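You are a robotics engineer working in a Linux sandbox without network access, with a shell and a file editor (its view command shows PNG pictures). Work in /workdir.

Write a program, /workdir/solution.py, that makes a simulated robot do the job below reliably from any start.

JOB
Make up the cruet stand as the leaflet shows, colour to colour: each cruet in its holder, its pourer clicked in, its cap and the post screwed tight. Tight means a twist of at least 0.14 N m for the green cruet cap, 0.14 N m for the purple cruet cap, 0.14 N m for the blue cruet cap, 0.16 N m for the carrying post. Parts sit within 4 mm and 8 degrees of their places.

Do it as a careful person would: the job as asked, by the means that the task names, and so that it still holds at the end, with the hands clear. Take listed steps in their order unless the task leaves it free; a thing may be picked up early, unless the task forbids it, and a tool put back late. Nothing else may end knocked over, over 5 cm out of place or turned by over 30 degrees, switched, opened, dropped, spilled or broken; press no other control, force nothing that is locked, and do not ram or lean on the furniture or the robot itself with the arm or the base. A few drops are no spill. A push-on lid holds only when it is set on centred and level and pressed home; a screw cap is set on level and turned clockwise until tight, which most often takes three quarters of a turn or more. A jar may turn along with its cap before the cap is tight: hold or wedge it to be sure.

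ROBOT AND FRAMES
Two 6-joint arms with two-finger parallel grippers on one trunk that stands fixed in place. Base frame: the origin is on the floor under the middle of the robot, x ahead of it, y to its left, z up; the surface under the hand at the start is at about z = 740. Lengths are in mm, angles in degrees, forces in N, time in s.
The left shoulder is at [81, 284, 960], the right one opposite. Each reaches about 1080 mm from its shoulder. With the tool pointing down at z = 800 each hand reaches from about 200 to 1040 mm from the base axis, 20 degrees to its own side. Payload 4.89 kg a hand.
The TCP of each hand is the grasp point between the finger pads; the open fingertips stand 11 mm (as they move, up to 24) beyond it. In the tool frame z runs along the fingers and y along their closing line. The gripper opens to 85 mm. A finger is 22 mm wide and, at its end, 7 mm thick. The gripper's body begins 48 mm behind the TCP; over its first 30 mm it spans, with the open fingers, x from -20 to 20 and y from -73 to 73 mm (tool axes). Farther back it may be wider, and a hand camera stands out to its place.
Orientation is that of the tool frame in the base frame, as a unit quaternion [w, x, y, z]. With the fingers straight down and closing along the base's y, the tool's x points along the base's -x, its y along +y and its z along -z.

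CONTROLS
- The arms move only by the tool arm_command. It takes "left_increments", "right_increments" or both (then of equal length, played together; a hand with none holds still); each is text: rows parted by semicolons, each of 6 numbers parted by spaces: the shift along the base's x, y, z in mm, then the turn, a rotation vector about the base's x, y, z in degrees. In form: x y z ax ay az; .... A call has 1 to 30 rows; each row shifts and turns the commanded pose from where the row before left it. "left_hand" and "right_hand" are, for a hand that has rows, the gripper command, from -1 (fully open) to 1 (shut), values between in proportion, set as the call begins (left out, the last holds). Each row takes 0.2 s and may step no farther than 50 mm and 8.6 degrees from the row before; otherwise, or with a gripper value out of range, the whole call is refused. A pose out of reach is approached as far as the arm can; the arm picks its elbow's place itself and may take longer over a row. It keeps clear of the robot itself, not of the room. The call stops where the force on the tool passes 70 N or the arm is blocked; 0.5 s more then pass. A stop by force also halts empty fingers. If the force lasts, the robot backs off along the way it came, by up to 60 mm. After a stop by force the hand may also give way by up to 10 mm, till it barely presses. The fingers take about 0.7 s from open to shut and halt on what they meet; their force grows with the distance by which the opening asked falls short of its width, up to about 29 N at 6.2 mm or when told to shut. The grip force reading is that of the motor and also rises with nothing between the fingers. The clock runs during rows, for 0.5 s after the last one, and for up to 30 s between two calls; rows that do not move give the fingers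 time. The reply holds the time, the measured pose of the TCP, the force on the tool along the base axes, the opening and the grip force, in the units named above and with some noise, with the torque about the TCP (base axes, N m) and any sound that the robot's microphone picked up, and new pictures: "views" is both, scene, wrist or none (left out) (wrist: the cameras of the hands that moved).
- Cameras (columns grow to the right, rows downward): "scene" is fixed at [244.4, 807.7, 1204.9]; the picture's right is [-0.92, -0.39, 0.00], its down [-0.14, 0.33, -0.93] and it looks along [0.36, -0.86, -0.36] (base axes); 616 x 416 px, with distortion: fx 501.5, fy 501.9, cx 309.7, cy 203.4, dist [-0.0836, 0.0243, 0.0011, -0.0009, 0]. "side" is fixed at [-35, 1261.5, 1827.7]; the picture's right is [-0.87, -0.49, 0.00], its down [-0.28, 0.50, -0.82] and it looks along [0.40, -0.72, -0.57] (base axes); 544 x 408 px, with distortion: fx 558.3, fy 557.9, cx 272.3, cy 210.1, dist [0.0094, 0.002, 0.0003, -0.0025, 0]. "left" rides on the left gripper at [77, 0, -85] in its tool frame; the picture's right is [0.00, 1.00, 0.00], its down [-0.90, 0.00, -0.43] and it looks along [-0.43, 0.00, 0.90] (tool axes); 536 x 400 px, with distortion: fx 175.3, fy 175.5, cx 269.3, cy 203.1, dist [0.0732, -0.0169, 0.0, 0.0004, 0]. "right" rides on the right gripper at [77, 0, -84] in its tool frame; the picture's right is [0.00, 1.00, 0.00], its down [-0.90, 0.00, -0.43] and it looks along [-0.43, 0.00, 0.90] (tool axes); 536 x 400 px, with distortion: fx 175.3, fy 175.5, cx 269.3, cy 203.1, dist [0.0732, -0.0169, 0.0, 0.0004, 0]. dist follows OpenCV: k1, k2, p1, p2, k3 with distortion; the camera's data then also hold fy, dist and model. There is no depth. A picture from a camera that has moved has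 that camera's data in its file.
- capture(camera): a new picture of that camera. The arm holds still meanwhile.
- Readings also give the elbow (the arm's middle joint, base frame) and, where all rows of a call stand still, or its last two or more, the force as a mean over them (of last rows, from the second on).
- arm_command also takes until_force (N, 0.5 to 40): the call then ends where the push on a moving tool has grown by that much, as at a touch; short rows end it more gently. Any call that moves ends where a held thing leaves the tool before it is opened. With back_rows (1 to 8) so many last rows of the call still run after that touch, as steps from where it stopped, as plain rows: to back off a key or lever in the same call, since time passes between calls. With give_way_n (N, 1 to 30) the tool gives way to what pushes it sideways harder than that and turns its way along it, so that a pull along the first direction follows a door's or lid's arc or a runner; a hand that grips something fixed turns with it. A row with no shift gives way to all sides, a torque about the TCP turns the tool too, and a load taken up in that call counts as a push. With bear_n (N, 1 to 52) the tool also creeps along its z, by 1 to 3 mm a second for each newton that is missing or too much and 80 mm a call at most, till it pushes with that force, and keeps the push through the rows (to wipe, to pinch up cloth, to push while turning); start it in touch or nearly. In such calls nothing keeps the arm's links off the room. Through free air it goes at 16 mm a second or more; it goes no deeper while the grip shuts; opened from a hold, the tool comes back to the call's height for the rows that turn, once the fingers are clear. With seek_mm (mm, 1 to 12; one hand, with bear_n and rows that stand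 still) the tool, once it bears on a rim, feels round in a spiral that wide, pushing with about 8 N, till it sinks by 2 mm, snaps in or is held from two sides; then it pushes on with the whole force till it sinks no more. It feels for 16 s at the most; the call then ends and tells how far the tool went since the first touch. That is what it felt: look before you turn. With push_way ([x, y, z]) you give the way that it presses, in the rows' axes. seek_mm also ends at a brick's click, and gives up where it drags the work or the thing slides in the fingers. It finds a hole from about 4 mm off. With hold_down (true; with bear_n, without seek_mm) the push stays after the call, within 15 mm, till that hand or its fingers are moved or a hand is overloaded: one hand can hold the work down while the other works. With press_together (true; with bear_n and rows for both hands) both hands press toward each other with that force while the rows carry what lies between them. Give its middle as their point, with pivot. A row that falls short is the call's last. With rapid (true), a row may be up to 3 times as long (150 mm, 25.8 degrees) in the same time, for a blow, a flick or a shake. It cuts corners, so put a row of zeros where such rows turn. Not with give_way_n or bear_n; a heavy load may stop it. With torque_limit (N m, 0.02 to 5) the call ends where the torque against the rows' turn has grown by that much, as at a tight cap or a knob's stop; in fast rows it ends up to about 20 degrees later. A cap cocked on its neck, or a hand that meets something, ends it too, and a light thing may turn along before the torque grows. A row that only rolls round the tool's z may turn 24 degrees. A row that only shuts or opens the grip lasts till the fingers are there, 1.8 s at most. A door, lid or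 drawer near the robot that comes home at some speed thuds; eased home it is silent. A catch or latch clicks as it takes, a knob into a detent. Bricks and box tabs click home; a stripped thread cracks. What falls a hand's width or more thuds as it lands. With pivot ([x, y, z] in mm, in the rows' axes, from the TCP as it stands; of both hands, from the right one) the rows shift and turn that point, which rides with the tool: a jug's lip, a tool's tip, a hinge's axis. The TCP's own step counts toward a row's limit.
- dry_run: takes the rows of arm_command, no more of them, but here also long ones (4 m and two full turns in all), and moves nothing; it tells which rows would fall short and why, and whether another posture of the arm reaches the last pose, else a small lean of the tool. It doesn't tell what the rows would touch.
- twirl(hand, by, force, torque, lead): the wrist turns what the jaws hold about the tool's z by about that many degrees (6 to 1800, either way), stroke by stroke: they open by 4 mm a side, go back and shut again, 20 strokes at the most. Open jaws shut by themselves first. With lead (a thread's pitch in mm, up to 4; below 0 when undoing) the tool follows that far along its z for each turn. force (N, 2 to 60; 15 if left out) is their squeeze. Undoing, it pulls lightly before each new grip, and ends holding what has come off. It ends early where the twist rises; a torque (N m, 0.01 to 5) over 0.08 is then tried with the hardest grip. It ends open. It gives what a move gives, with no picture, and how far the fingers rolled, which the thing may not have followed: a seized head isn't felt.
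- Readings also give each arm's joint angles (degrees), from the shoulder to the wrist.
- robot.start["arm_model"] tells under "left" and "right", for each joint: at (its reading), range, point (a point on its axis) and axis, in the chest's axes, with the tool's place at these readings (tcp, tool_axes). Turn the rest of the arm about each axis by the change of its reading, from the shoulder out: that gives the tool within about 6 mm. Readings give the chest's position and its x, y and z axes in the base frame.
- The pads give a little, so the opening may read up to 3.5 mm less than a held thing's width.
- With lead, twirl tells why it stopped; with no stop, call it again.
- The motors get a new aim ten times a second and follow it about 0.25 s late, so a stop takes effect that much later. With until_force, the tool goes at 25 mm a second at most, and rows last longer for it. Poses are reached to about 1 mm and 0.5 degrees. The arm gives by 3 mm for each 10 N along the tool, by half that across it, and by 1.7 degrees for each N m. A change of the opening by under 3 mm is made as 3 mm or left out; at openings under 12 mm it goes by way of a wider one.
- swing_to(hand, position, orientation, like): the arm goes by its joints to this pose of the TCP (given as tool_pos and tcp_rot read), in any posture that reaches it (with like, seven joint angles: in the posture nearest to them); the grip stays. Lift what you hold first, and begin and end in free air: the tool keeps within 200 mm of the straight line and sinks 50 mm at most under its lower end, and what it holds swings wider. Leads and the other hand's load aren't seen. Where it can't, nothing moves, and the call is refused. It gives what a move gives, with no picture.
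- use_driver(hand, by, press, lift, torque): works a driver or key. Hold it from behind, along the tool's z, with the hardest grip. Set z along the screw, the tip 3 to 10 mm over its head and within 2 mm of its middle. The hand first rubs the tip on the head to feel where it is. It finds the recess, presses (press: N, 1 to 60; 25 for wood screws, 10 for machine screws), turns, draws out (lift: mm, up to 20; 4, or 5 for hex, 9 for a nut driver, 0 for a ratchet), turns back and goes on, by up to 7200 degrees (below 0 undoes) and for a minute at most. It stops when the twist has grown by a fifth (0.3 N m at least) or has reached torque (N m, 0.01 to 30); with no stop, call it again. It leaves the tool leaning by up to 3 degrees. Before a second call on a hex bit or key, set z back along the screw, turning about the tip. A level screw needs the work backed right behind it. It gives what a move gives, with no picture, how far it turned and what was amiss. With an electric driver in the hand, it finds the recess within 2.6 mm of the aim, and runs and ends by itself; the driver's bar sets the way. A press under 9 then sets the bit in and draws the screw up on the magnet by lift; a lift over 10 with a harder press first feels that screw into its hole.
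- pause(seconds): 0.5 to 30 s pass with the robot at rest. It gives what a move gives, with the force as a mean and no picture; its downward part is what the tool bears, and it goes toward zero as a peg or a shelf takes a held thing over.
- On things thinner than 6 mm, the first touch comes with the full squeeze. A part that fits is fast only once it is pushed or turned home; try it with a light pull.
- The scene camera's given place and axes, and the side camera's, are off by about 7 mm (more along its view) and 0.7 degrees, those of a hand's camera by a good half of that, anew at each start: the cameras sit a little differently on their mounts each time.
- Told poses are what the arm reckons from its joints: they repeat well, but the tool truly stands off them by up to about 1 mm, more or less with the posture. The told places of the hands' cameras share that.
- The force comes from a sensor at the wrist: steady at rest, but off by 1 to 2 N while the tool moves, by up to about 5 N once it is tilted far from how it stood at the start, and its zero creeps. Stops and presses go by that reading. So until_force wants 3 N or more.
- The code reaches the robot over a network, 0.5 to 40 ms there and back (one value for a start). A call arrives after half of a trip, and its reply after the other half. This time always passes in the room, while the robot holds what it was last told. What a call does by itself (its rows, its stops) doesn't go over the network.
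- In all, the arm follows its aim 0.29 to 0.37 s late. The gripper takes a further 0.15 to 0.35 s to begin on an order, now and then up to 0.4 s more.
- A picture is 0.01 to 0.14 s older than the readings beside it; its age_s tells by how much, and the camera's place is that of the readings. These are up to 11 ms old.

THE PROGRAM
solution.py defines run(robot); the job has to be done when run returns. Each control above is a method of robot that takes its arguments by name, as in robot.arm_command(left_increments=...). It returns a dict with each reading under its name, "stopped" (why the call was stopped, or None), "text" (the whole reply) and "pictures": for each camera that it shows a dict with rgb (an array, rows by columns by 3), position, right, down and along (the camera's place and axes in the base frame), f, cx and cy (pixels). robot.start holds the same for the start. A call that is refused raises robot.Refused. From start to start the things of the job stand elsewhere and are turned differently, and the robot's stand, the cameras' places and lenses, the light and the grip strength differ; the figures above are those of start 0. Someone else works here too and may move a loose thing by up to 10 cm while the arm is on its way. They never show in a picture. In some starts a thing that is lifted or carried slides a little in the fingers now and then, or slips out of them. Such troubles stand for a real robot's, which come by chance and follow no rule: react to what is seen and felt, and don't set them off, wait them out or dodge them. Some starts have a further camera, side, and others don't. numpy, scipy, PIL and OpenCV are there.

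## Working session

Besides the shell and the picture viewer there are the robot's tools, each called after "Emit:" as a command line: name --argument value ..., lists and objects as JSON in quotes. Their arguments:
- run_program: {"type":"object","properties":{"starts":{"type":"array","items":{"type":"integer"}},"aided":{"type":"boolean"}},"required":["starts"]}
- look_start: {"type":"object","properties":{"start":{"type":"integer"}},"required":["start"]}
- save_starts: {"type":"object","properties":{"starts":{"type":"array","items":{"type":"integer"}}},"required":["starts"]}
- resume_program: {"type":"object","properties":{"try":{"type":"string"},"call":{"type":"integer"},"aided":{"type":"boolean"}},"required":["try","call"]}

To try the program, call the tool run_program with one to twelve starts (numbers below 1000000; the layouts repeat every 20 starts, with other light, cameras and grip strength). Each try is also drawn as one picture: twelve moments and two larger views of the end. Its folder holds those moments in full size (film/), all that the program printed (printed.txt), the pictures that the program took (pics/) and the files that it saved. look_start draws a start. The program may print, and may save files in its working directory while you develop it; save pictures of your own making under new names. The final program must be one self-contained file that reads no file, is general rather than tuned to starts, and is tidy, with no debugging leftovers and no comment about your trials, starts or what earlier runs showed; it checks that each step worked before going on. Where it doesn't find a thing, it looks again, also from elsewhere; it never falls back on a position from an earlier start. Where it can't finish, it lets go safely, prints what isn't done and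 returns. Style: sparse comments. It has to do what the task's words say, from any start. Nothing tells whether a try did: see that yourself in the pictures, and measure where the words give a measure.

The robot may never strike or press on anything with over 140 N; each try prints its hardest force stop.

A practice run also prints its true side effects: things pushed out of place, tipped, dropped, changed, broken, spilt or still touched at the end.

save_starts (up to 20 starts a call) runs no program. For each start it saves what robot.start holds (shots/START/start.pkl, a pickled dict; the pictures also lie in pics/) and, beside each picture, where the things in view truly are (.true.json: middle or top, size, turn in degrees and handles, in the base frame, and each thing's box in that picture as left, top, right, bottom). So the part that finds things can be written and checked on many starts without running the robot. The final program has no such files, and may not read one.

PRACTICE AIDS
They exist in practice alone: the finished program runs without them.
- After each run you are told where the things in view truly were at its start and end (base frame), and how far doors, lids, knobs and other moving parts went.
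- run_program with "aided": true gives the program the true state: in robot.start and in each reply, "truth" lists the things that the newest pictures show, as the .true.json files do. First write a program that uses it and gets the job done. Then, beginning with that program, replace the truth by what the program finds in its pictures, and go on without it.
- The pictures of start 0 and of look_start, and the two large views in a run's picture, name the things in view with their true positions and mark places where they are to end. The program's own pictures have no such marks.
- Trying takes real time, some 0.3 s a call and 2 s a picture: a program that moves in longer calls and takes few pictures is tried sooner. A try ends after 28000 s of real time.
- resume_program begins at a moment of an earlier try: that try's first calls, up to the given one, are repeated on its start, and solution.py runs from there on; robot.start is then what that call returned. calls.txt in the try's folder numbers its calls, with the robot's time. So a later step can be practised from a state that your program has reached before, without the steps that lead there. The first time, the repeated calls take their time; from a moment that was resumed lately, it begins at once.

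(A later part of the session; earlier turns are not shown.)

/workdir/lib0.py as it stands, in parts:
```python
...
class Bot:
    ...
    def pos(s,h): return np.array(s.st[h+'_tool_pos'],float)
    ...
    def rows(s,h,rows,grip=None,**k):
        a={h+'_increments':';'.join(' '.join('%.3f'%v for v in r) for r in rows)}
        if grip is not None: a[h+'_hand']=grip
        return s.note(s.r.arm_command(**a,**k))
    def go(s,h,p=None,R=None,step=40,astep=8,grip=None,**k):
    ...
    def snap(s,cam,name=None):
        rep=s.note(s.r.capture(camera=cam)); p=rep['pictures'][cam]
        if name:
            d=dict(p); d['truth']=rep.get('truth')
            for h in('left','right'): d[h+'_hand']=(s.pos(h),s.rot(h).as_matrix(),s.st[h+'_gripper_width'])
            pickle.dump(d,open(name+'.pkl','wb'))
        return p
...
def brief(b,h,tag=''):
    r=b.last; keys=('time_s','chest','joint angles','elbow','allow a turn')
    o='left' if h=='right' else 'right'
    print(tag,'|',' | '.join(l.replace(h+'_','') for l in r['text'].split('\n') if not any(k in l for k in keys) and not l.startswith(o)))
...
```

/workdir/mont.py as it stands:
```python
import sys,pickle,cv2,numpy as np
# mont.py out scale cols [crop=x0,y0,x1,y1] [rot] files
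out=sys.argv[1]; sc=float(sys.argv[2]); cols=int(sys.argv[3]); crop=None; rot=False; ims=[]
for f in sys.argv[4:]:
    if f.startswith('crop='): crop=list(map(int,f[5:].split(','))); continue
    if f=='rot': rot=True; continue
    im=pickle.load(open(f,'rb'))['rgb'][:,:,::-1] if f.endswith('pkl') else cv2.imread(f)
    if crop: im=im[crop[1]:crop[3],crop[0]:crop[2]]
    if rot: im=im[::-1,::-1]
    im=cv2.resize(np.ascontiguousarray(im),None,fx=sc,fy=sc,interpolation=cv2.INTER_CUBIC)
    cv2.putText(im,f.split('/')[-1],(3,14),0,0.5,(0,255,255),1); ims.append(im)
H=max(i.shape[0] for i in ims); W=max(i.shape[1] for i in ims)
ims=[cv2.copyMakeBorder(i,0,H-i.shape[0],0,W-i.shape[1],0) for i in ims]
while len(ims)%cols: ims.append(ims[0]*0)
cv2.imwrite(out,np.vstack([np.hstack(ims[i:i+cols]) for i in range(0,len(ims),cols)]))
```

Emit:
run_program --starts '[0]' --aided true

```text
start 0: the program ran to its end; ended at 226 s after 132 calls; force stops 0; side effects: none; picture: runs/004_start0/film.png
truly, at the start (base frame, mm): cruet stand middle [647.0, 73.0, 758.0], turned -96.0 degrees; light soy cruet middle [569.0, 269.0, 800.0], turned -81.0 degrees; dark soy cruet middle [553.0, 368.0, 800.0], turned -81.0 degrees; vinegar cruet middle [668.0, 286.0, 800.0], turned -81.0 degrees; green pourer middle [555.0, -97.0, 758.0], turned 90.0 degrees; green cruet cap middle [650.0, -165.0, 764.0], turned 90.0 degrees; purple pourer middle [555.0, -165.0, 758.0], turned 90.0 degrees; purple cruet cap middle [650.0, -233.0, 764.0], turned 90.0 degrees; blue pourer middle [559.0, -314.0, 751.0], turned 126.0 degrees; blue cruet cap middle [650.0, -97.0, 764.0], turned 90.0 degrees; carrying post middle [655.0, 390.0, 839.0], turned 99.0 degrees; cream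 tray middle [610.0, 327.0, 752.0], turned -81.0 degrees; orange tray middle [605.0, -165.0, 747.0], turned -90.0 degrees
truly, at the end (base frame, mm): cruet stand middle [647.0, 73.0, 758.0], turned -96.0 degrees; light soy cruet middle [624.0, 125.0, 812.0], turned -65.0 degrees; dark soy cruet middle [614.0, 26.0, 812.0], turned -126.0 degrees; vinegar cruet middle [704.0, 66.0, 812.0], turned -96.0 degrees; green pourer middle [628.0, 84.0, 767.0], turned 82.0 degrees; green cruet cap middle [624.0, 125.0, 874.0], turned -32.0 degrees; purple pourer middle [614.0, 26.0, 875.0], turned 90.0 degrees; purple cruet cap middle [650.0, -233.0, 764.0], turned 90.0 degrees; blue pourer middle [559.0, -314.0, 751.0], turned 126.0 degrees; blue cruet cap middle [650.0, -97.0, 764.0], turned 90.0 degrees; carrying post middle [655.0, 390.0, 839.0], turned 99.0 degrees; leaflet middle [880.0, 85.0, 873.0], turned -90.0 degrees; cream tray middle [610.0, 327.0, 752.0], turned -81.0 degrees; orange tray middle [605.0, -165.0, 747.0], turned -90.0 degrees
ot: [-0.001, 0.0, 1.0, 0.003] | force: [-0.3, 0.7, -0.1] | mean force: [-0.16, 0.62, -0.18] | moment: [-0.09, -0.08, 0.02] | gripper_width: 22.8 | grip_force: 28.8
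   fine err [ 0.01  0.08 -0.4 ] [-0.11  0.    0.  ]
seek | tool_pos: [614.7, 26.8, 893.5] | tcp_rot: [-0.005, 0.0, 1.0, -0.001] | force: [-1.2, 0.4, 0.4] | mean force: [-1.66, 0.19, 8.17] | moment: [-0.06, -0.08, 0.01] | gripper_width: 22.8 | grip_force: 28.8 | the right tool went since the first touch: [-1.4, -1.6, -8.6] | heard: snap | stopped in row 2 (right hand): it sank and bears again, or is held from two sides; the commanded pose is now the measured one
open | tool_pos: [614.6, 26.7, 893.4] | tcp_rot: [-0.005, 0.0, 1.0, -0.001] | force: [-1.0, 0.7, -0.5] | mean force: [-1.15, 0.61, -0.31] | moment: [-0.1, -0.15, 0.01] | gripper_width: 44.8 | grip_force: 0.0
   fine err [-0.7 -0.6 -0.2] [ 0.   -0.11  0.  ]
gripped | tool_pos: [651.1, -164.4, 784.2] | tcp_rot: [-0.001, 0.0, 1.0, 0.0] | force: [-1.2, 0.8, -0.5] | mean force: [-0.92, 0.75, -0.61] | moment: [-0.12, -0.19, 0.03] | gripper_width: 34.0 | grip_force: 28.4
   fine err [ 0.41 -0.71  0.5 ] [ 0.34 -0.23  0.11]
down | tool_pos: [624.4, 126.7, 914.9] | tcp_rot: [-0.002, 0.001, 1.0, -0.003] | force: [-0.7, 0.4, 0.4] | moment: [-0.06, -0.13, 0.03] | gripper_width: 34.0 | grip_force: 28.7 | stopped in row 8 (right hand): the force on the tool changed by as much as was asked; the commanded pose now lies on the row's line, as far along as the tool got
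bear | tool_pos: [624.4, 126.7, 914.6] | tcp_rot: [0.0, 0.0, 1.0, -0.003] | force: [0.0, 0.8, 6.4] | mean force: [-0.24, 0.57, 4.76] | moment: [-0.12, -0.22, 0.05] | gripper_width: 34.0 | grip_force: 29.3
twirl | tool_pos: [623.6, 127.2, 906.2] | tcp_rot: [-0.004, 0.003, 1.0, 0.003] | force: [-0.1, 0.4, 0.0] | mean force: [-0.14, 0.44, -0.83] | moment: [-0.05, -0.05, 0.04] | gripper_width: 50.8 | grip_force: 0.0 | fingers rolled: 360.0 | strokes: 4
twirl | tool_pos: [624.7, 125.3, 903.1] | tcp_rot: [-0.005, 0.0, 1.0, 0.006] | force: [-1.3, 1.1, -0.1] | mean force: [-1.18, 1.0, -0.34] | moment: [-0.17, -0.22, 0.03] | gripper_width: 50.8 | grip_force: 0.0 | fingers rolled: 360.0 | strokes: 4
twirl | tool_pos: [624.7, 126.1, 902.6] | tcp_rot: [-0.003, 0.866, 0.5, 0.002] | force: [-0.7, 0.7, -0.2] | mean force: [-0.89, 0.67, 0.13] | moment: [-0.09, -0.1, 0.03] | gripper_width: 50.8 | grip_force: 0.1 | fingers rolled: 78.0 | strokes: 3 | stopped: the twist at the wrist rose to the torque asked for
```

```bash
cd /workdir; ls runs; cut -c1-420 runs/004_start0/printed.txt
```

```text
002_start0
003_start0
004_start0
   fine err [ 0.5  0.1 -0.2] [-0.47  0.08  0.05]
gripped | tool_pos: [569.2, 268.9, 822.3] | tcp_rot: [0.001, -0.078, 0.997, 0.004] | force: [0.2, 0.6, 0.2] | mean force: [0.29, 0.11, -0.02] | moment: [-0.02, 0.12, 0.0] | gripper_width: 45.2 | grip_force: 28.5
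lifted | tool_pos: [570.1, 269.6, 879.7] | tcp_rot: [0.001, -0.078, 0.997, 0.004] | force: [0.0, 0.0, -3.2] | mean force: [-0.03, 0.1, -3.15] | moment: [0.0, -0.02, 0.01] | gripper_width: 45.2 | grip_force: 28.5
   fine err [ 0.41 -0.21 -0.3 ] [-0.1   0.45  0.46]
down | tool_pos: [624.0, 125.8, 834.5] | tcp_rot: [0.004, -0.204, 0.979, 0.0] | force: [0.3, -0.1, -2.4] | moment: [0.01, 0.05, 0.0] | gripper_width: 45.2 | grip_force: 28.6 | stopped in row 8 (left hand): the force on the tool changed by as much as was asked; the commanded pose now lies on the row's line, as far along as the tool got
open | tool_pos: [624.0, 125.8, 834.5] | tcp_rot: [0.004, -0.204, 0.979, 0.0] | force: [0.2, 0.3, 0.0] | mean force: [0.05, 0.18, -0.57] | moment: [-0.03, 0.03, 0.0] | gripper_width: 60.5 | grip_force: 0.0
   fine err [-0.5 -0.7 -0.1] [-0.3  -0.6   0.05]
gripped | tool_pos: [669.2, 286.6, 822.1] | tcp_rot: [-0.005, -0.078, 0.997, 0.003] | force: [0.2, 0.4, 0.3] | mean force: [0.13, 0.04, 0.1] | moment: [0.02, 0.04, -0.01] | gripper_width: 45.2 | grip_force: 29.0
lifted | tool_pos: [668.6, 285.5, 879.7] | tcp_rot: [-0.004, -0.077, 0.997, 0.002] | force: [0.0, 0.0, -3.3] | mean force: [0.11, -0.22, -3.29] | moment: [-0.01, -0.01, -0.02] | gripper_width: 45.2 | grip_force: 28.5
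   fine err [ 0.28 -0.16  0.9 ] [ 0.34 -0.13 -0.04]
down | tool_pos: [705.6, 66.9, 834.4] | tcp_rot: [-0.001, 0.052, 0.999, -0.002] | force: [-0.1, -0.2, -2.4] | moment: [0.03, 0.05, 0.0] | gripper_width: 44.8 | grip_force: 28.6 | stopped in row 9 (left hand): the force on the tool changed by as much as was asked; the commanded pose now lies on the row's line, as far along as the tool got
open | tool_pos: [705.7, 66.9, 834.5] | tcp_rot: [-0.001, 0.052, 0.999, -0.003] | force: [0.2, -0.3, -0.3] | mean force: [0.28, -0.02, -0.62] | moment: [0.05, 0.01, -0.01] | gripper_width: 60.5 | grip_force: 0.0
   fine err [0.4 0.4 0. ] [-0.01  0.11  0.05]
gripped | tool_pos: [553.4, 367.6, 822.1] | tcp_rot: [0.001, -0.078, 0.997, 0.0] | force: [0.2, -0.2, -0.2] | mean force: [0.11, -0.12, -0.12] | moment: [0.06, -0.05, 0.01] | gripper_width: 45.2 | grip_force: 28.8
lifted | tool_pos: [553.4, 368.6, 879.7] | tcp_rot: [0.001, -0.078, 0.997, 0.0] | force: [0.3, -0.2, -3.3] | mean force: [0.4, 0.06, -3.33] | moment: [0.04, 0.02, -0.02] | gripper_width: 45.2 | grip_force: 28.8
   fine err [ 0.71 -0.32 -0.2 ] [ 0.18 -0.18  0.  ]
down | tool_pos: [613.5, 25.7, 834.1] | tcp_rot: [-0.001, 0.309, 0.951, -0.002] | force: [0.1, -0.2, -2.4] | moment: [0.05, 0.07, 0.0] | gripper_width: 45.2 | grip_force: 28.5 | stopped in row 9 (left hand): the force on the tool changed by as much as was asked; the commanded pose now lies on the row's line, as far along as the tool got
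open | tool_pos: [613.5, 25.7, 834.2] | tcp_rot: [-0.001, 0.309, 0.951, -0.002] | force: [0.4, -0.3, 0.2] | mean force: [0.36, -0.03, -0.51] | moment: [0.05, 0.05, 0.0] | gripper_width: 60.5 | grip_force: 0.0
   fine err [ 0.5  1.1 -0.9] [-0.11  0.    0.  ]
gripped | tool_pos: [555.0, -98.0, 778.9] | tcp_rot: [0.0, 0.0, 1.0, 0.001] | force: [-0.8, 0.8, -0.5] | mean force: [-0.75, 0.82, -0.49] | moment: [-0.12, -0.15, 0.02] | gripper_width: 22.8 | grip_force: 28.9
   fine err [ 0.01 -0.11  0.2 ] [-0.11  0.11  0.11]
down | tool_pos: [624.2, 126.0, 896.1] | tcp_rot: [0.0, 0.001, 1.0, 0.001] | force: [-0.8, 0.6, -0.2] | moment: [-0.16, -0.13, 0.01] | gripper_width: 22.8 | grip_force: 29.5 | stopped in row 7 (right hand): the force on the tool changed by as much as was asked; the commanded pose now lies on the row's line, as far along as the tool got
bear 8 | tool_pos: [624.6, 126.1, 895.9] | tcp_rot: [-0.001, 0.001, 1.0, 0.0] | force: [-1.8, -0.4, 9.1] | mean force: [-1.75, -0.32, 7.57] | moment: [-0.21, -0.1, 0.02] | gripper_width: 22.8 | grip_force: 28.8
bear 15 | tool_pos: [624.4, 126.1, 895.9] | tcp_rot: [0.0, 0.001, 1.0, 0.001] | force: [-0.7, -0.2, 14.1] | mean force: [-0.85, -0.06, 13.11] | moment: [-0.18, -0.06, 0.01] | gripper_width: 22.8 | grip_force: 28.4
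bear 25 | tool_pos: [624.6, 126.2, 895.7] | tcp_rot: [0.002, 0.001, 1.0, 0.001] | force: [-2.6, -1.6, 25.2] | mean force: [-2.48, -1.53, 22.91] | moment: [-0.26, -0.02, 0.02] | gripper_width: 22.8 | grip_force: 28.5
bear 35 | tool_pos: [624.6, 126.0, 894.6] | tcp_rot: [0.003, 0.0, 1.0, 0.002] | force: [-5.3, -3.3, 34.8] | mean force: [-4.93, -3.35, 32.36] | moment: [-0.32, -0.05, 0.03] | gripper_width: 22.8 | grip_force: 28.5 | heard: snap
bear 45 | tool_pos: [625.0, 126.3, 891.2] | tcp_rot: [0.003, 0.001, 1.0, 0.001] | force: [-6.9, -5.8, 44.0] | mean force: [-6.12, -5.07, 39.89] | moment: [-0.24, 0.06, 0.01] | gripper_width: 22.8 | grip_force: 28.9
open | tool_pos: [626.2, 126.3, 891.3] | tcp_rot: [0.004, 0.001, 1.0, 0.001] | force: [-0.1, 0.5, 0.4] | mean force: [-0.55, 0.16, 0.89] | moment: [-0.08, -0.04, 0.02] | gripper_width: 44.8 | grip_force: 0.1 | heard: pop
   fine err [0.5 0.3 0.7] [-0.34 -0.11  0.  ]
gripped | tool_pos: [555.0, -165.4, 777.4] | tcp_rot: [-0.001, 0.0, 1.0, 0.003] | force: [-0.3, 0.7, -0.1] | mean force: [-0.16, 0.62, -0.18] | moment: [-0.09, -0.08, 0.02] | gripper_width: 22.8 | grip_force: 28.8
   fine err [ 0.01  0.08 -0.4 ] [-0.11  0.    0.  ]
seek | tool_pos: [614.7, 26.8, 893.5] | tcp_rot: [-0.005, 0.0, 1.0, -0.001] | force: [-1.2, 0.4, 0.4] | mean force: [-1.66, 0.19, 8.17] | moment: [-0.06, -0.08, 0.01] | gripper_width: 22.8 | grip_force: 28.8 | the right tool went since the first touch: [-1.4, -1.6, -8.6] | heard: snap | stopped in row 2 (right hand): it sank and bears again, or is held from two sides; the commanded pose is now the measured one
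open | tool_pos: [614.6, 26.7, 893.4] | tcp_rot: [-0.005, 0.0, 1.0, -0.001] | force: [-1.0, 0.7, -0.5] | mean force: [-1.15, 0.61, -0.31] | moment: [-0.1, -0.15, 0.01] | gripper_width: 44.8 | grip_force: 0.0
   fine err [-0.7 -0.6 -0.2] [ 0.   -0.11  0.  ]
gripped | tool_pos: [651.1, -164.4, 784.2] | tcp_rot: [-0.001, 0.0, 1.0, 0.0] | force: [-1.2, 0.8, -0.5] | mean force: [-0.92, 0.75, -0.61] | moment: [-0.12, -0.19, 0.03] | gripper_width: 34.0 | grip_force: 28.4
   fine err [ 0.41 -0.71  0.5 ] [ 0.34 -0.23  0.11]
down | tool_pos: [624.4, 126.7, 914.9] | tcp_rot: [-0.002, 0.001, 1.0, -0.003] | force: [-0.7, 0.4, 0.4] | moment: [-0.06, -0.13, 0.03] | gripper_width: 34.0 | grip_force: 28.7 | stopped in row 8 (right hand): the force on the tool changed by as much as was asked; the commanded pose now lies on the row's line, as far along as the tool got
bear | tool_pos: [624.4, 126.7, 914.6] | tcp_rot: [0.0, 0.0, 1.0, -0.003] | force: [0.0, 0.8, 6.4] | mean force: [-0.24, 0.57, 4.76] | moment: [-0.12, -0.22, 0.05] | gripper_width: 34.0 | grip_force: 29.3
twirl | tool_pos: [623.6, 127.2, 906.2] | tcp_rot: [-0.004, 0.003, 1.0, 0.003] | force: [-0.1, 0.4, 0.0] | mean force: [-0.14, 0.44, -0.83] | moment: [-0.05, -0.05, 0.04] | gripper_width: 50.8 | grip_force: 0.0 | fingers rolled: 360.0 | strokes: 4
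twirl | tool_pos: [624.7, 125.3, 903.1] | tcp_rot: [-0.005, 0.0, 1.0, 0.006] | force: [-1.3, 1.1, -0.1] | mean force: [-1.18, 1.0, -0.34] | moment: [-0.17, -0.22, 0.03] | gripper_width: 50.8 | grip_force: 0.0 | fingers rolled: 360.0 | strokes: 4
twirl | tool_pos: [624.7, 126.1, 902.6] | tcp_rot: [-0.003, 0.866, 0.5, 0.002] | force: [-0.7, 0.7, -0.2] | mean force: [-0.89, 0.67, 0.13] | moment: [-0.09, -0.1, 0.03] | gripper_width: 50.8 | grip_force: 0.1 | fingers rolled: 78.0 | strokes: 3 | stopped: the twist at the wrist rose to the torque asked for
```

View /workdir/runs/004_start0/film.png

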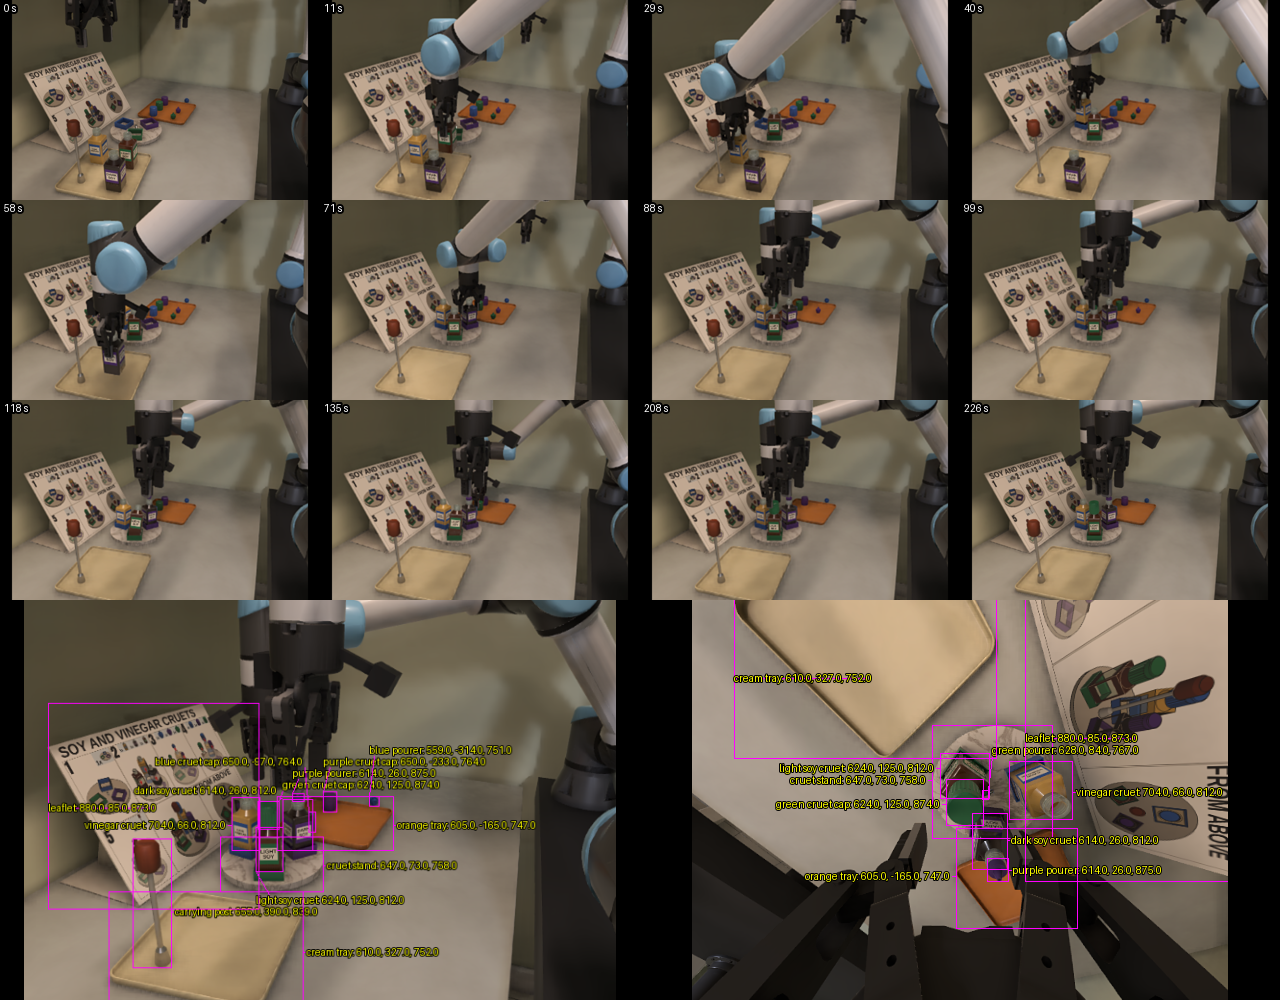

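```bash
cd /workdir; R=runs/004_start0; python3 mont.py v/a.png 2.2 4 crop=170,110,370,330 rot $R/pheld_green.pkl $R/pover_green.pkl $R/pin_green.pkl $R/pdone_green.pkl $R/pin_purple.pkl $R/pdone_purple.pkl $R/cover_green.pkl $R/cin_green.pkl $R/pre_green.pkl $R/held_green.pkl $R/over_blue.pkl $R/cheld_green.pkl; grep -n "" $R/calls.txt | sed -n '60,132p' | cut -d: -f2 | tr '\n' ';'
```

```text
60 70.5 s arm_command;61 72.0 s arm_command;62 72.0 s capture;63 74.7 s arm_command;64 77.1 s arm_command;65 78.5 s arm_command;66 79.4 s arm_command;67 80.2 s arm_command;68 81.0 s arm_command;69 81.1 s capture;70 82.5 s arm_command;71 84.0 s arm_command;72 84.0 s capture;73 86.7 s arm_command;74 87.7 s arm_command;75 89.4 s arm_command;76 90.2 s arm_command;77 91.1 s arm_command;78 91.1 s capture;79 93.1 s arm_command;80 94.5 s arm_command;81 95.9 s arm_command;82 97.4 s arm_command;83 98.8 s arm_command;84 100.3 s arm_command;85 100.3 s capture;86 102.4 s arm_command;87 103.3 s arm_command;88 103.3 s capture;89 105.6 s arm_command;90 107.0 s arm_command;91 107.8 s arm_command;92 108.7 s arm_command;93 109.5 s arm_command;94 109.5 s capture;95 111.6 s arm_command;96 113.0 s arm_command;97 113.1 s capture;98 115.8 s arm_command;99 117.5 s arm_command;100 118.3 s arm_command;101 119.1 s arm_command;102 120.0 s arm_command;103 120.0 s capture;104 120.9 s arm_command;105 127.5 s arm_command;106 127.5 s capture;107 129.0 s arm_command;108 129.8 s arm_command;109 129.9 s capture;110 131.6 s arm_command;111 133.2 s arm_command;112 134.0 s arm_command;113 134.9 s arm_command;114 135.7 s arm_command;115 135.8 s capture;116 137.2 s arm_command;117 138.8 s arm_command;118 138.9 s capture;119 141.1 s arm_command;120 142.0 s arm_command;121 142.8 s arm_command;122 143.6 s arm_command;123 144.5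 s arm_command;124 144.5 s capture;125 146.7 s arm_command;126 147.7 s arm_command;127 177.7 s twirl;128 208.3 s twirl;129 224.6 s twirl;130 224.6 s capture;131 226.2 s arm_command;132 226.3 s capture;
```

View /workdir/v/a.png

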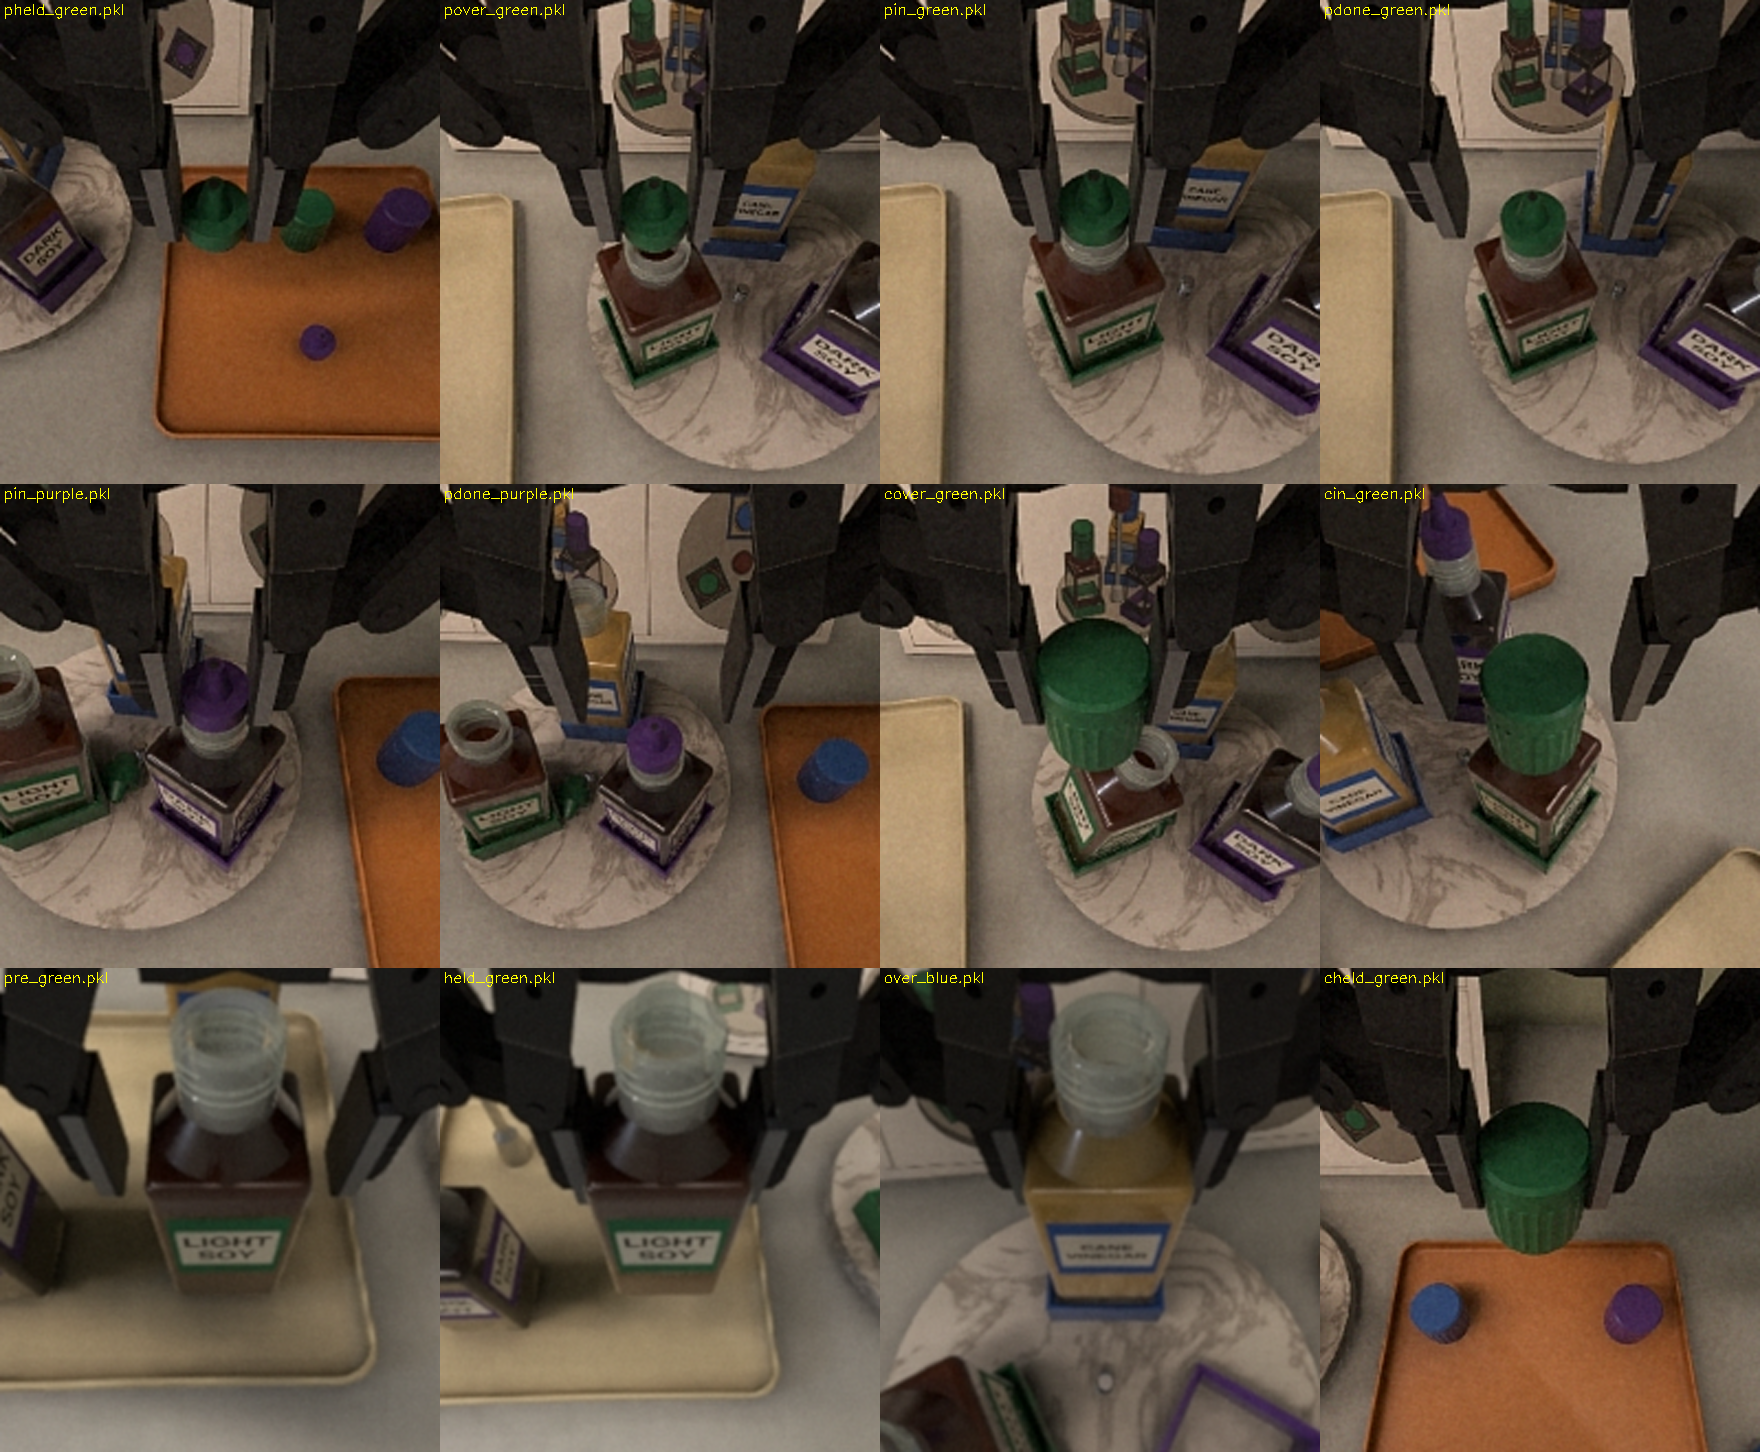

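```bash
cd /workdir; cat > e4.py <<'E'
def run(robot):
    b=Bot(robot); h='right'
    b.rows(h,[Z])
    def rep(tag):
        b.snap('scene',tag); print(tag,b.st['time_s'],b.pos(h),[(n,b.truth[n]['centre'],b.truth[n]['tilt']) for n in('green pourer','light soy cruet')])
    rep('a0')
    p0=b.pos(h); p1=np.array([555.5,-165,900])
    for i in range(1,7):
        b.go(h,p0+(p1-p0)*i/6); brief(b,h); rep('a%d'%i)
E
cat lib0.py e4.py > solution.py; R=runs/004_start0; python3 mont.py v/a.png 1.3 3 rot $R/ppre_purple.pkl $R/pheld_purple.pkl $R/pover_purple.pkl $R/cpre_green.pkl $R/cheld_green.pkl $R/cover_green.pkl
```

```text
(no output)
```

Emit:
resume_program --try "004_start0" --call 88 --aided true

```text
start 0: the program ran to its end; ended at 111 s after 14 calls; force stops 0; side effects: none; picture: runs/005_start0/film.png
truly, at the start (base frame, mm): cruet stand middle [647.0, 73.0, 758.0], turned -96.0 degrees; light soy cruet middle [569.0, 269.0, 800.0], turned -81.0 degrees; dark soy cruet middle [553.0, 368.0, 800.0], turned -81.0 degrees; vinegar cruet middle [668.0, 286.0, 800.0], turned -81.0 degrees; green pourer middle [555.0, -97.0, 758.0], turned 90.0 degrees; green cruet cap middle [650.0, -165.0, 764.0], turned 90.0 degrees; purple pourer middle [555.0, -165.0, 758.0], turned 90.0 degrees; purple cruet cap middle [650.0, -233.0, 764.0], turned 90.0 degrees; blue pourer middle [559.0, -314.0, 751.0], turned 126.0 degrees; blue cruet cap middle [650.0, -97.0, 764.0], turned 90.0 degrees; carrying post middle [655.0, 390.0, 839.0], turned 99.0 degrees; cream tray middle [610.0, 327.0, 752.0], turned -81.0 degrees; orange tray middle [605.0, -165.0, 747.0], turned -90.0 degrees
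truly, at the end (base frame, mm): cruet stand middle [647.0, 73.0, 758.0], turned -96.0 degrees; light soy cruet middle [624.0, 114.0, 818.0], turned -66.0 degrees; dark soy cruet middle [613.0, 26.0, 812.0], turned -126.0 degrees; vinegar cruet middle [704.0, 66.0, 812.0], turned -96.0 degrees; green pourer middle [623.0, 98.0, 879.0], turned 169.0 degrees; green cruet cap middle [650.0, -165.0, 764.0], turned 90.0 degrees; purple pourer middle [555.0, -165.0, 758.0], turned 90.0 degrees; purple cruet cap middle [650.0, -233.0, 764.0], turned 90.0 degrees; blue pourer middle [559.0, -314.0, 751.0], turned 126.0 degrees; blue cruet cap middle [650.0, -97.0, 764.0], turned 90.0 degrees; carrying post middle [655.0, 390.0, 839.0], turned 99.0 degrees; orange tray middle [605.0, -165.0, 747.0], turned -90.0 degrees; cream tray middle [610.0, 327.0, 752.0], turned -81.0 degrees; leaflet middle [880.0, 85.0, 873.0], turned -90.0 degrees
a0 104.2 [621.5 125.7 906. ] [('green pourer', [624.0, 126.0, 876.0], 0), ('light soy cruet', [625.0, 126.0, 812.0], 0)]
 | tool_pos: [610.1, 77.2, 907.1] | tcp_rot: [-0.001, 0.0, 1.0, 0.004] | force: [-0.5, 3.9, 2.1] | moment: [-0.01, -0.13, 0.06] | gripper_width: 45.5 | grip_force: 1.4
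a1 105.2 [610.1  77.2 907.1] [('green pourer', [623.0, 99.0, 879.0], 23), ('light soy cruet', [624.0, 115.0, 817.0], 13)]
 | tool_pos: [599.7, 28.6, 902.0] | tcp_rot: [-0.003, 0.0, 1.0, 0.002] | force: [-0.7, 0.9, 0.2] | moment: [-0.11, -0.12, 0.04] | gripper_width: 44.8 | grip_force: 0.0
a2 106.3 [599.7  28.6 902. ] [('green pourer', [623.0, 98.0, 879.0], 14), ('light soy cruet', [624.0, 114.0, 818.0], 14)]
 | tool_pos: [588.7, -19.2, 903.0] | tcp_rot: [-0.003, 0.0, 1.0, 0.002] | force: [-0.9, 0.7, 0.1] | moment: [-0.12, -0.16, 0.01] | gripper_width: 44.8 | grip_force: 0.1
a3 107.4 [588.7 -19.2 903. ] [('green pourer', [623.0, 98.0, 879.0], 14), ('light soy cruet', [624.0, 114.0, 818.0], 14)]
 | tool_pos: [577.9, -68.5, 901.9] | tcp_rot: [-0.003, 0.0, 1.0, 0.001] | force: [-0.4, 0.9, -0.1] | moment: [-0.12, -0.09, 0.01] | gripper_width: 44.8 | grip_force: 0.0
a4 108.7 [577.9 -68.5 901.9] [('green pourer', [623.0, 98.0, 879.0], 14), ('light soy cruet', [624.0, 114.0, 818.0], 14)]
 | tool_pos: [566.7, -116.3, 900.9] | tcp_rot: [-0.003, 0.0, 1.0, 0.002] | force: [0.0, 0.9, -0.7] | moment: [-0.15, -0.02, 0.04] | gripper_width: 44.8 | grip_force: 0.0
a5 109.7 [ 566.7 -116.3  900.9] [('green pourer', [623.0, 98.0, 879.0], 14), ('light soy cruet', [624.0, 114.0, 818.0], 14)]
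 | tool_pos: [554.8, -164.9, 899.9] | tcp_rot: [-0.003, 0.0, 1.0, 0.002] | force: [-0.3, 0.7, 0.1] | moment: [-0.11, -0.08, 0.03] | gripper_width: 44.8 | grip_force: 0.0
a6 110.8 [ 554.8 -164.9  899.9] [('green pourer', [623.0, 98.0, 879.0], 14), ('light soy cruet', [624.0, 114.0, 818.0], 14)]
```

View /workdir/v/a.png

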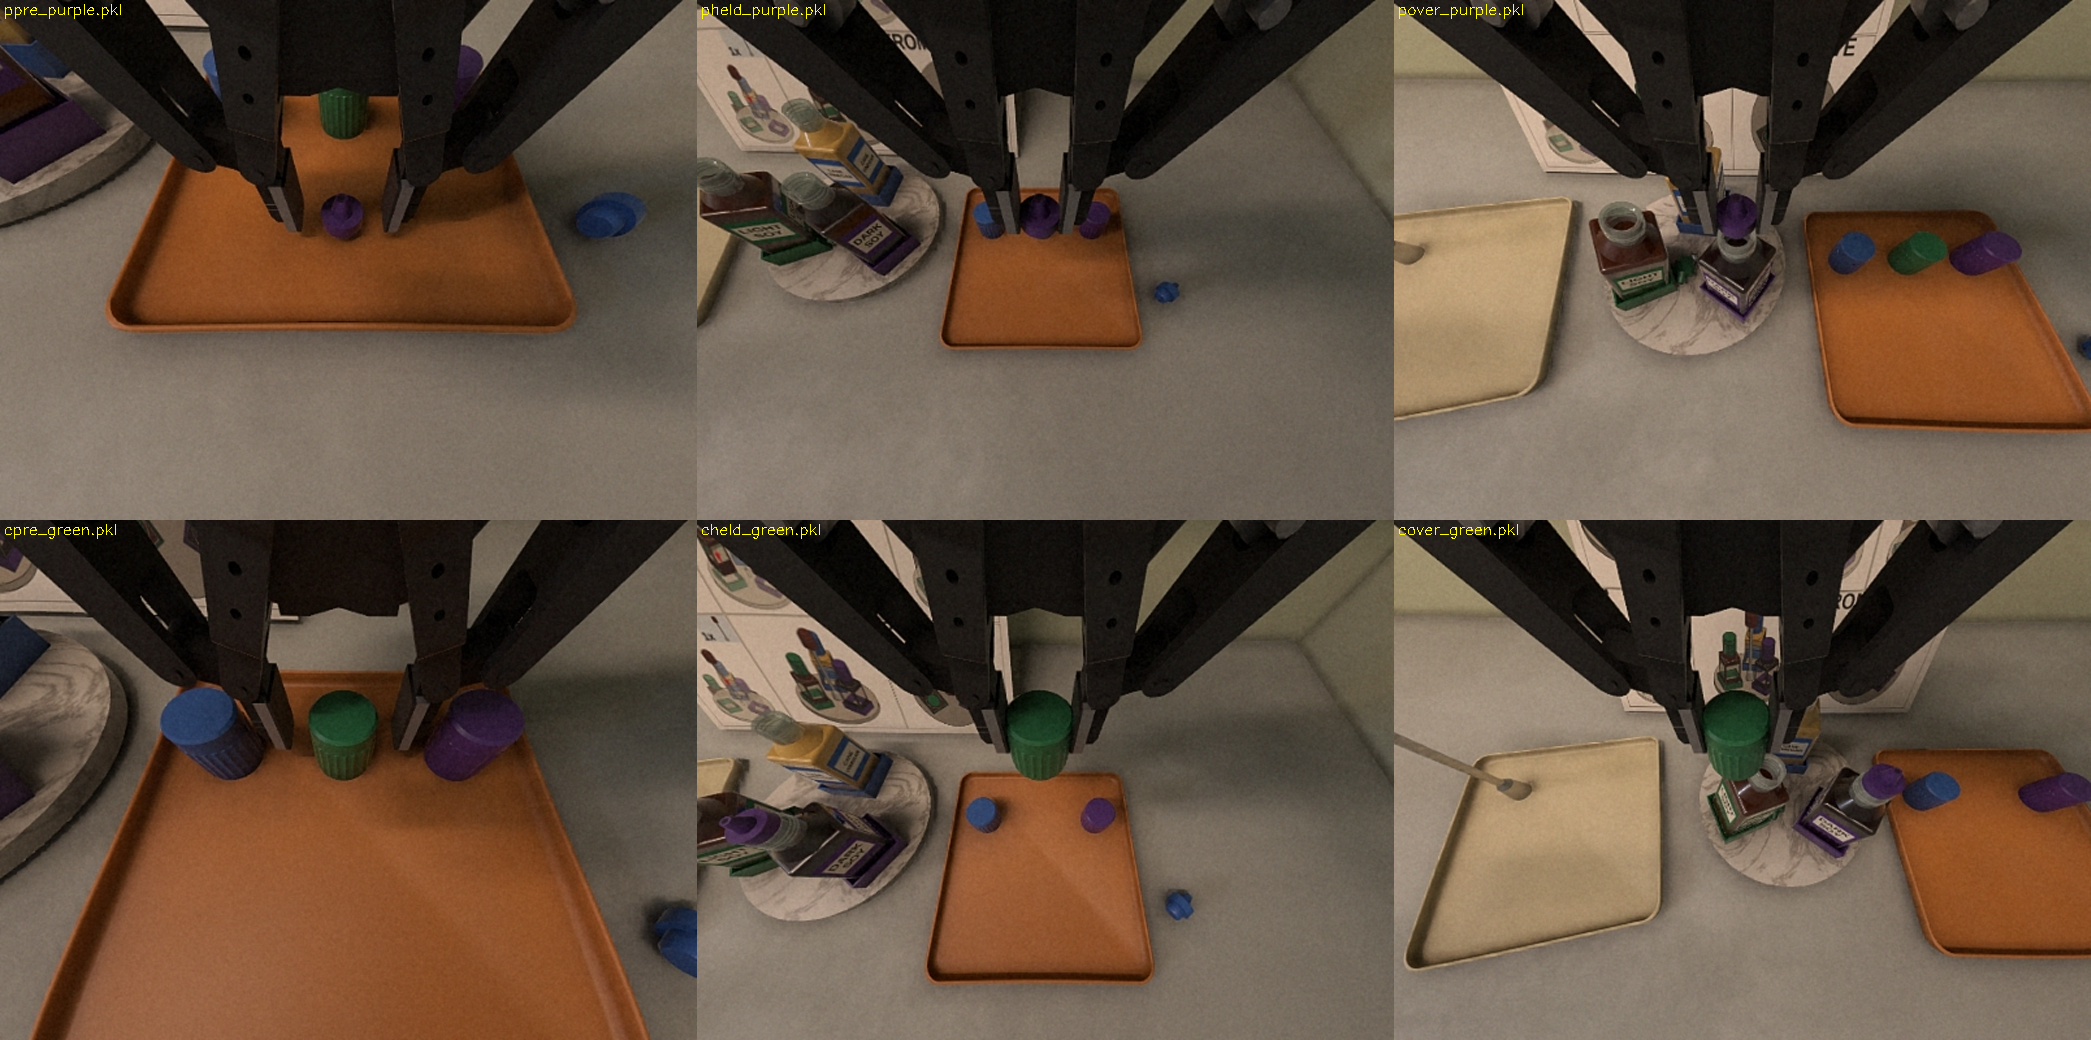

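```bash
cd /workdir; cat > e4.py <<'E'
def run(robot):
    b=Bot(robot); h='right'
    brief(b,h,'start')
    b.rows(h,[Z]*2); brief(b,h,'still')
    for i in range(3):
        b.rows(h,[[0,0,5,0,0,0]]); brief(b,h,'up5')
    b.rows(h,[[0,0,38,0,0,0]]); brief(b,h,'up38')
    b.rows(h,[Z]*2); brief(b,h,'still')
    for d in(0.2,0.2,0.2,0.5,0.5,-0.5,-0.5,-0.5,1,1,-1,-1):
        b.rows(h,[[d,0,0,0,0,0]]); print(d,b.pos(h))
    print(b.last['text'])
E
cat lib0.py e4.py > solution.py
```

```text
(no output)
```

Emit:
resume_program --try "004_start0" --call 86 --aided true

```text
start 0: the program ran to its end; ended at 118 s after 18 calls; force stops 0; side effects: none; picture: runs/006_start0/film.png
truly, at the start (base frame, mm): cruet stand middle [647.0, 73.0, 758.0], turned -96.0 degrees; light soy cruet middle [569.0, 269.0, 800.0], turned -81.0 degrees; dark soy cruet middle [553.0, 368.0, 800.0], turned -81.0 degrees; vinegar cruet middle [668.0, 286.0, 800.0], turned -81.0 degrees; green pourer middle [555.0, -97.0, 758.0], turned 90.0 degrees; green cruet cap middle [650.0, -165.0, 764.0], turned 90.0 degrees; purple pourer middle [555.0, -165.0, 758.0], turned 90.0 degrees; purple cruet cap middle [650.0, -233.0, 764.0], turned 90.0 degrees; blue pourer middle [559.0, -314.0, 751.0], turned 126.0 degrees; blue cruet cap middle [650.0, -97.0, 764.0], turned 90.0 degrees; carrying post middle [655.0, 390.0, 839.0], turned 99.0 degrees; cream tray middle [610.0, 327.0, 752.0], turned -81.0 degrees; orange tray middle [605.0, -165.0, 747.0], turned -90.0 degrees
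truly, at the end (base frame, mm): cruet stand middle [647.0, 73.0, 758.0], turned -96.0 degrees; light soy cruet middle [625.0, 126.0, 812.0], turned -67.0 degrees; dark soy cruet middle [613.0, 26.0, 812.0], turned -126.0 degrees; vinegar cruet middle [704.0, 66.0, 812.0], turned -96.0 degrees; green pourer middle [624.0, 126.0, 876.0], turned 97.0 degrees; green cruet cap middle [650.0, -165.0, 764.0], turned 90.0 degrees; purple pourer middle [555.0, -165.0, 758.0], turned 90.0 degrees; purple cruet cap middle [650.0, -233.0, 764.0], turned 90.0 degrees; blue pourer middle [559.0, -314.0, 751.0], turned 126.0 degrees; blue cruet cap middle [650.0, -97.0, 764.0], turned 90.0 degrees; carrying post middle [655.0, 390.0, 839.0], turned 99.0 degrees; cream tray middle [610.0, 327.0, 752.0], turned -81.0 degrees; leaflet middle [880.0, 85.0, 873.0], turned -90.0 degrees; orange tray middle [605.0, -165.0, 747.0], turned -90.0 degrees
start | tool_pos: [626.0, 126.5, 891.3] | tcp_rot: [0.003, 0.001, 1.0, 0.001] | force: [-0.1, 0.5, 0.4] | mean force: [-0.55, 0.16, 0.89] | moment: [-0.08, -0.04, 0.02] | gripper_width: 44.8 | grip_force: 0.0 | heard: pop
still | tool_pos: [626.0, 126.5, 891.4] | tcp_rot: [0.003, 0.001, 1.0, 0.001] | force: [-0.2, 0.2, 0.1] | mean force: [-0.12, 0.33, 0.06] | moment: [-0.05, -0.06, 0.03] | gripper_width: 44.8 | grip_force: 0.0
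up5 | tool_pos: [623.8, 125.4, 873.1] | tcp_rot: [-0.001, 0.0, 1.0, 0.0] | force: [-0.3, 0.9, -0.4] | moment: [-0.15, -0.09, 0.03] | gripper_width: 44.8 | grip_force: 0.1
up5 | tool_pos: [623.8, 125.6, 877.7] | tcp_rot: [-0.001, 0.001, 1.0, -0.001] | force: [-0.1, 0.6, 0.0] | moment: [-0.07, -0.04, 0.03] | gripper_width: 44.8 | grip_force: 0.1
up5 | tool_pos: [624.0, 125.5, 881.8] | tcp_rot: [-0.001, 0.001, 1.0, 0.0] | force: [-1.2, 0.7, -0.1] | moment: [-0.11, -0.19, 0.02] | gripper_width: 44.8 | grip_force: 0.0
up38 | tool_pos: [624.1, 125.7, 920.2] | tcp_rot: [-0.001, 0.001, 1.0, 0.0] | force: [-0.1, 1.2, -0.7] | moment: [-0.19, -0.03, 0.04] | gripper_width: 44.8 | grip_force: 0.0
still | tool_pos: [623.7, 125.7, 920.4] | tcp_rot: [-0.001, 0.001, 1.0, 0.0] | force: [0.0, 0.8, 0.1] | mean force: [-0.14, 0.93, -0.21] | moment: [-0.12, -0.02, 0.01] | gripper_width: 44.8 | grip_force: 0.0
0.2 [623.7 125.7 920.4]
0.2 [623.7 125.7 920.4]
0.2 [624.6 126.  920.3]
0.5 [624.6 126.1 920.4]
0.5 [626.1 125.8 920.4]
-0.5 [624.7 126.1 920.5]
-0.5 [624.7 126.1 920.4]
-0.5 [623.9 125.9 920.5]
1 [624.6 126.2 920.4]
1 [626.2 125.7 920.4]
-1 [624.7 126.2 920.5]
-1 [623.9 125.9 920.5]
time_s: 117.9
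left_tool_pos: [449.1, 350.1, 1049.5]
left_tcp_rot: [0.002, -0.002, 1.0, 0.001]
left_force: [0.2, 0.1, -0.1]
left_moment: [-0.04, 0.03, -0.01]
left_gripper_width: 60.5
left_grip_force: 0.1
left_joint angles: [-9.6, -15.4, 0.0, 117.0, 101.8, 90.1, -9.4]
left_elbow: [-50.0, 394.1, 1369.9]
right_tool_pos: [623.9, 125.9, 920.5]
right_tcp_rot: [-0.001, 0.001, 1.0, 0.0]
right_force: [-0.8, 0.2, -0.4]
right_moment: [-0.02, -0.14, 0.01]
right_gripper_width: 44.8
right_grip_force: 0.1
right_joint angles: [34.2, 44.0, 0.0, 61.2, 105.1, 90.0, 34.3]
right_elbow: [299.9, -248.1, 1266.0]
right joints allow a turn about the tool's z of: [140.0, -210.0]
chest position: [0.0, 0.2, 959.9]
chest axes: [[1.0, 0.0, 0.0], [0.0, 1.0, 0.0], [0.0, 0.0, 1.0]]
```

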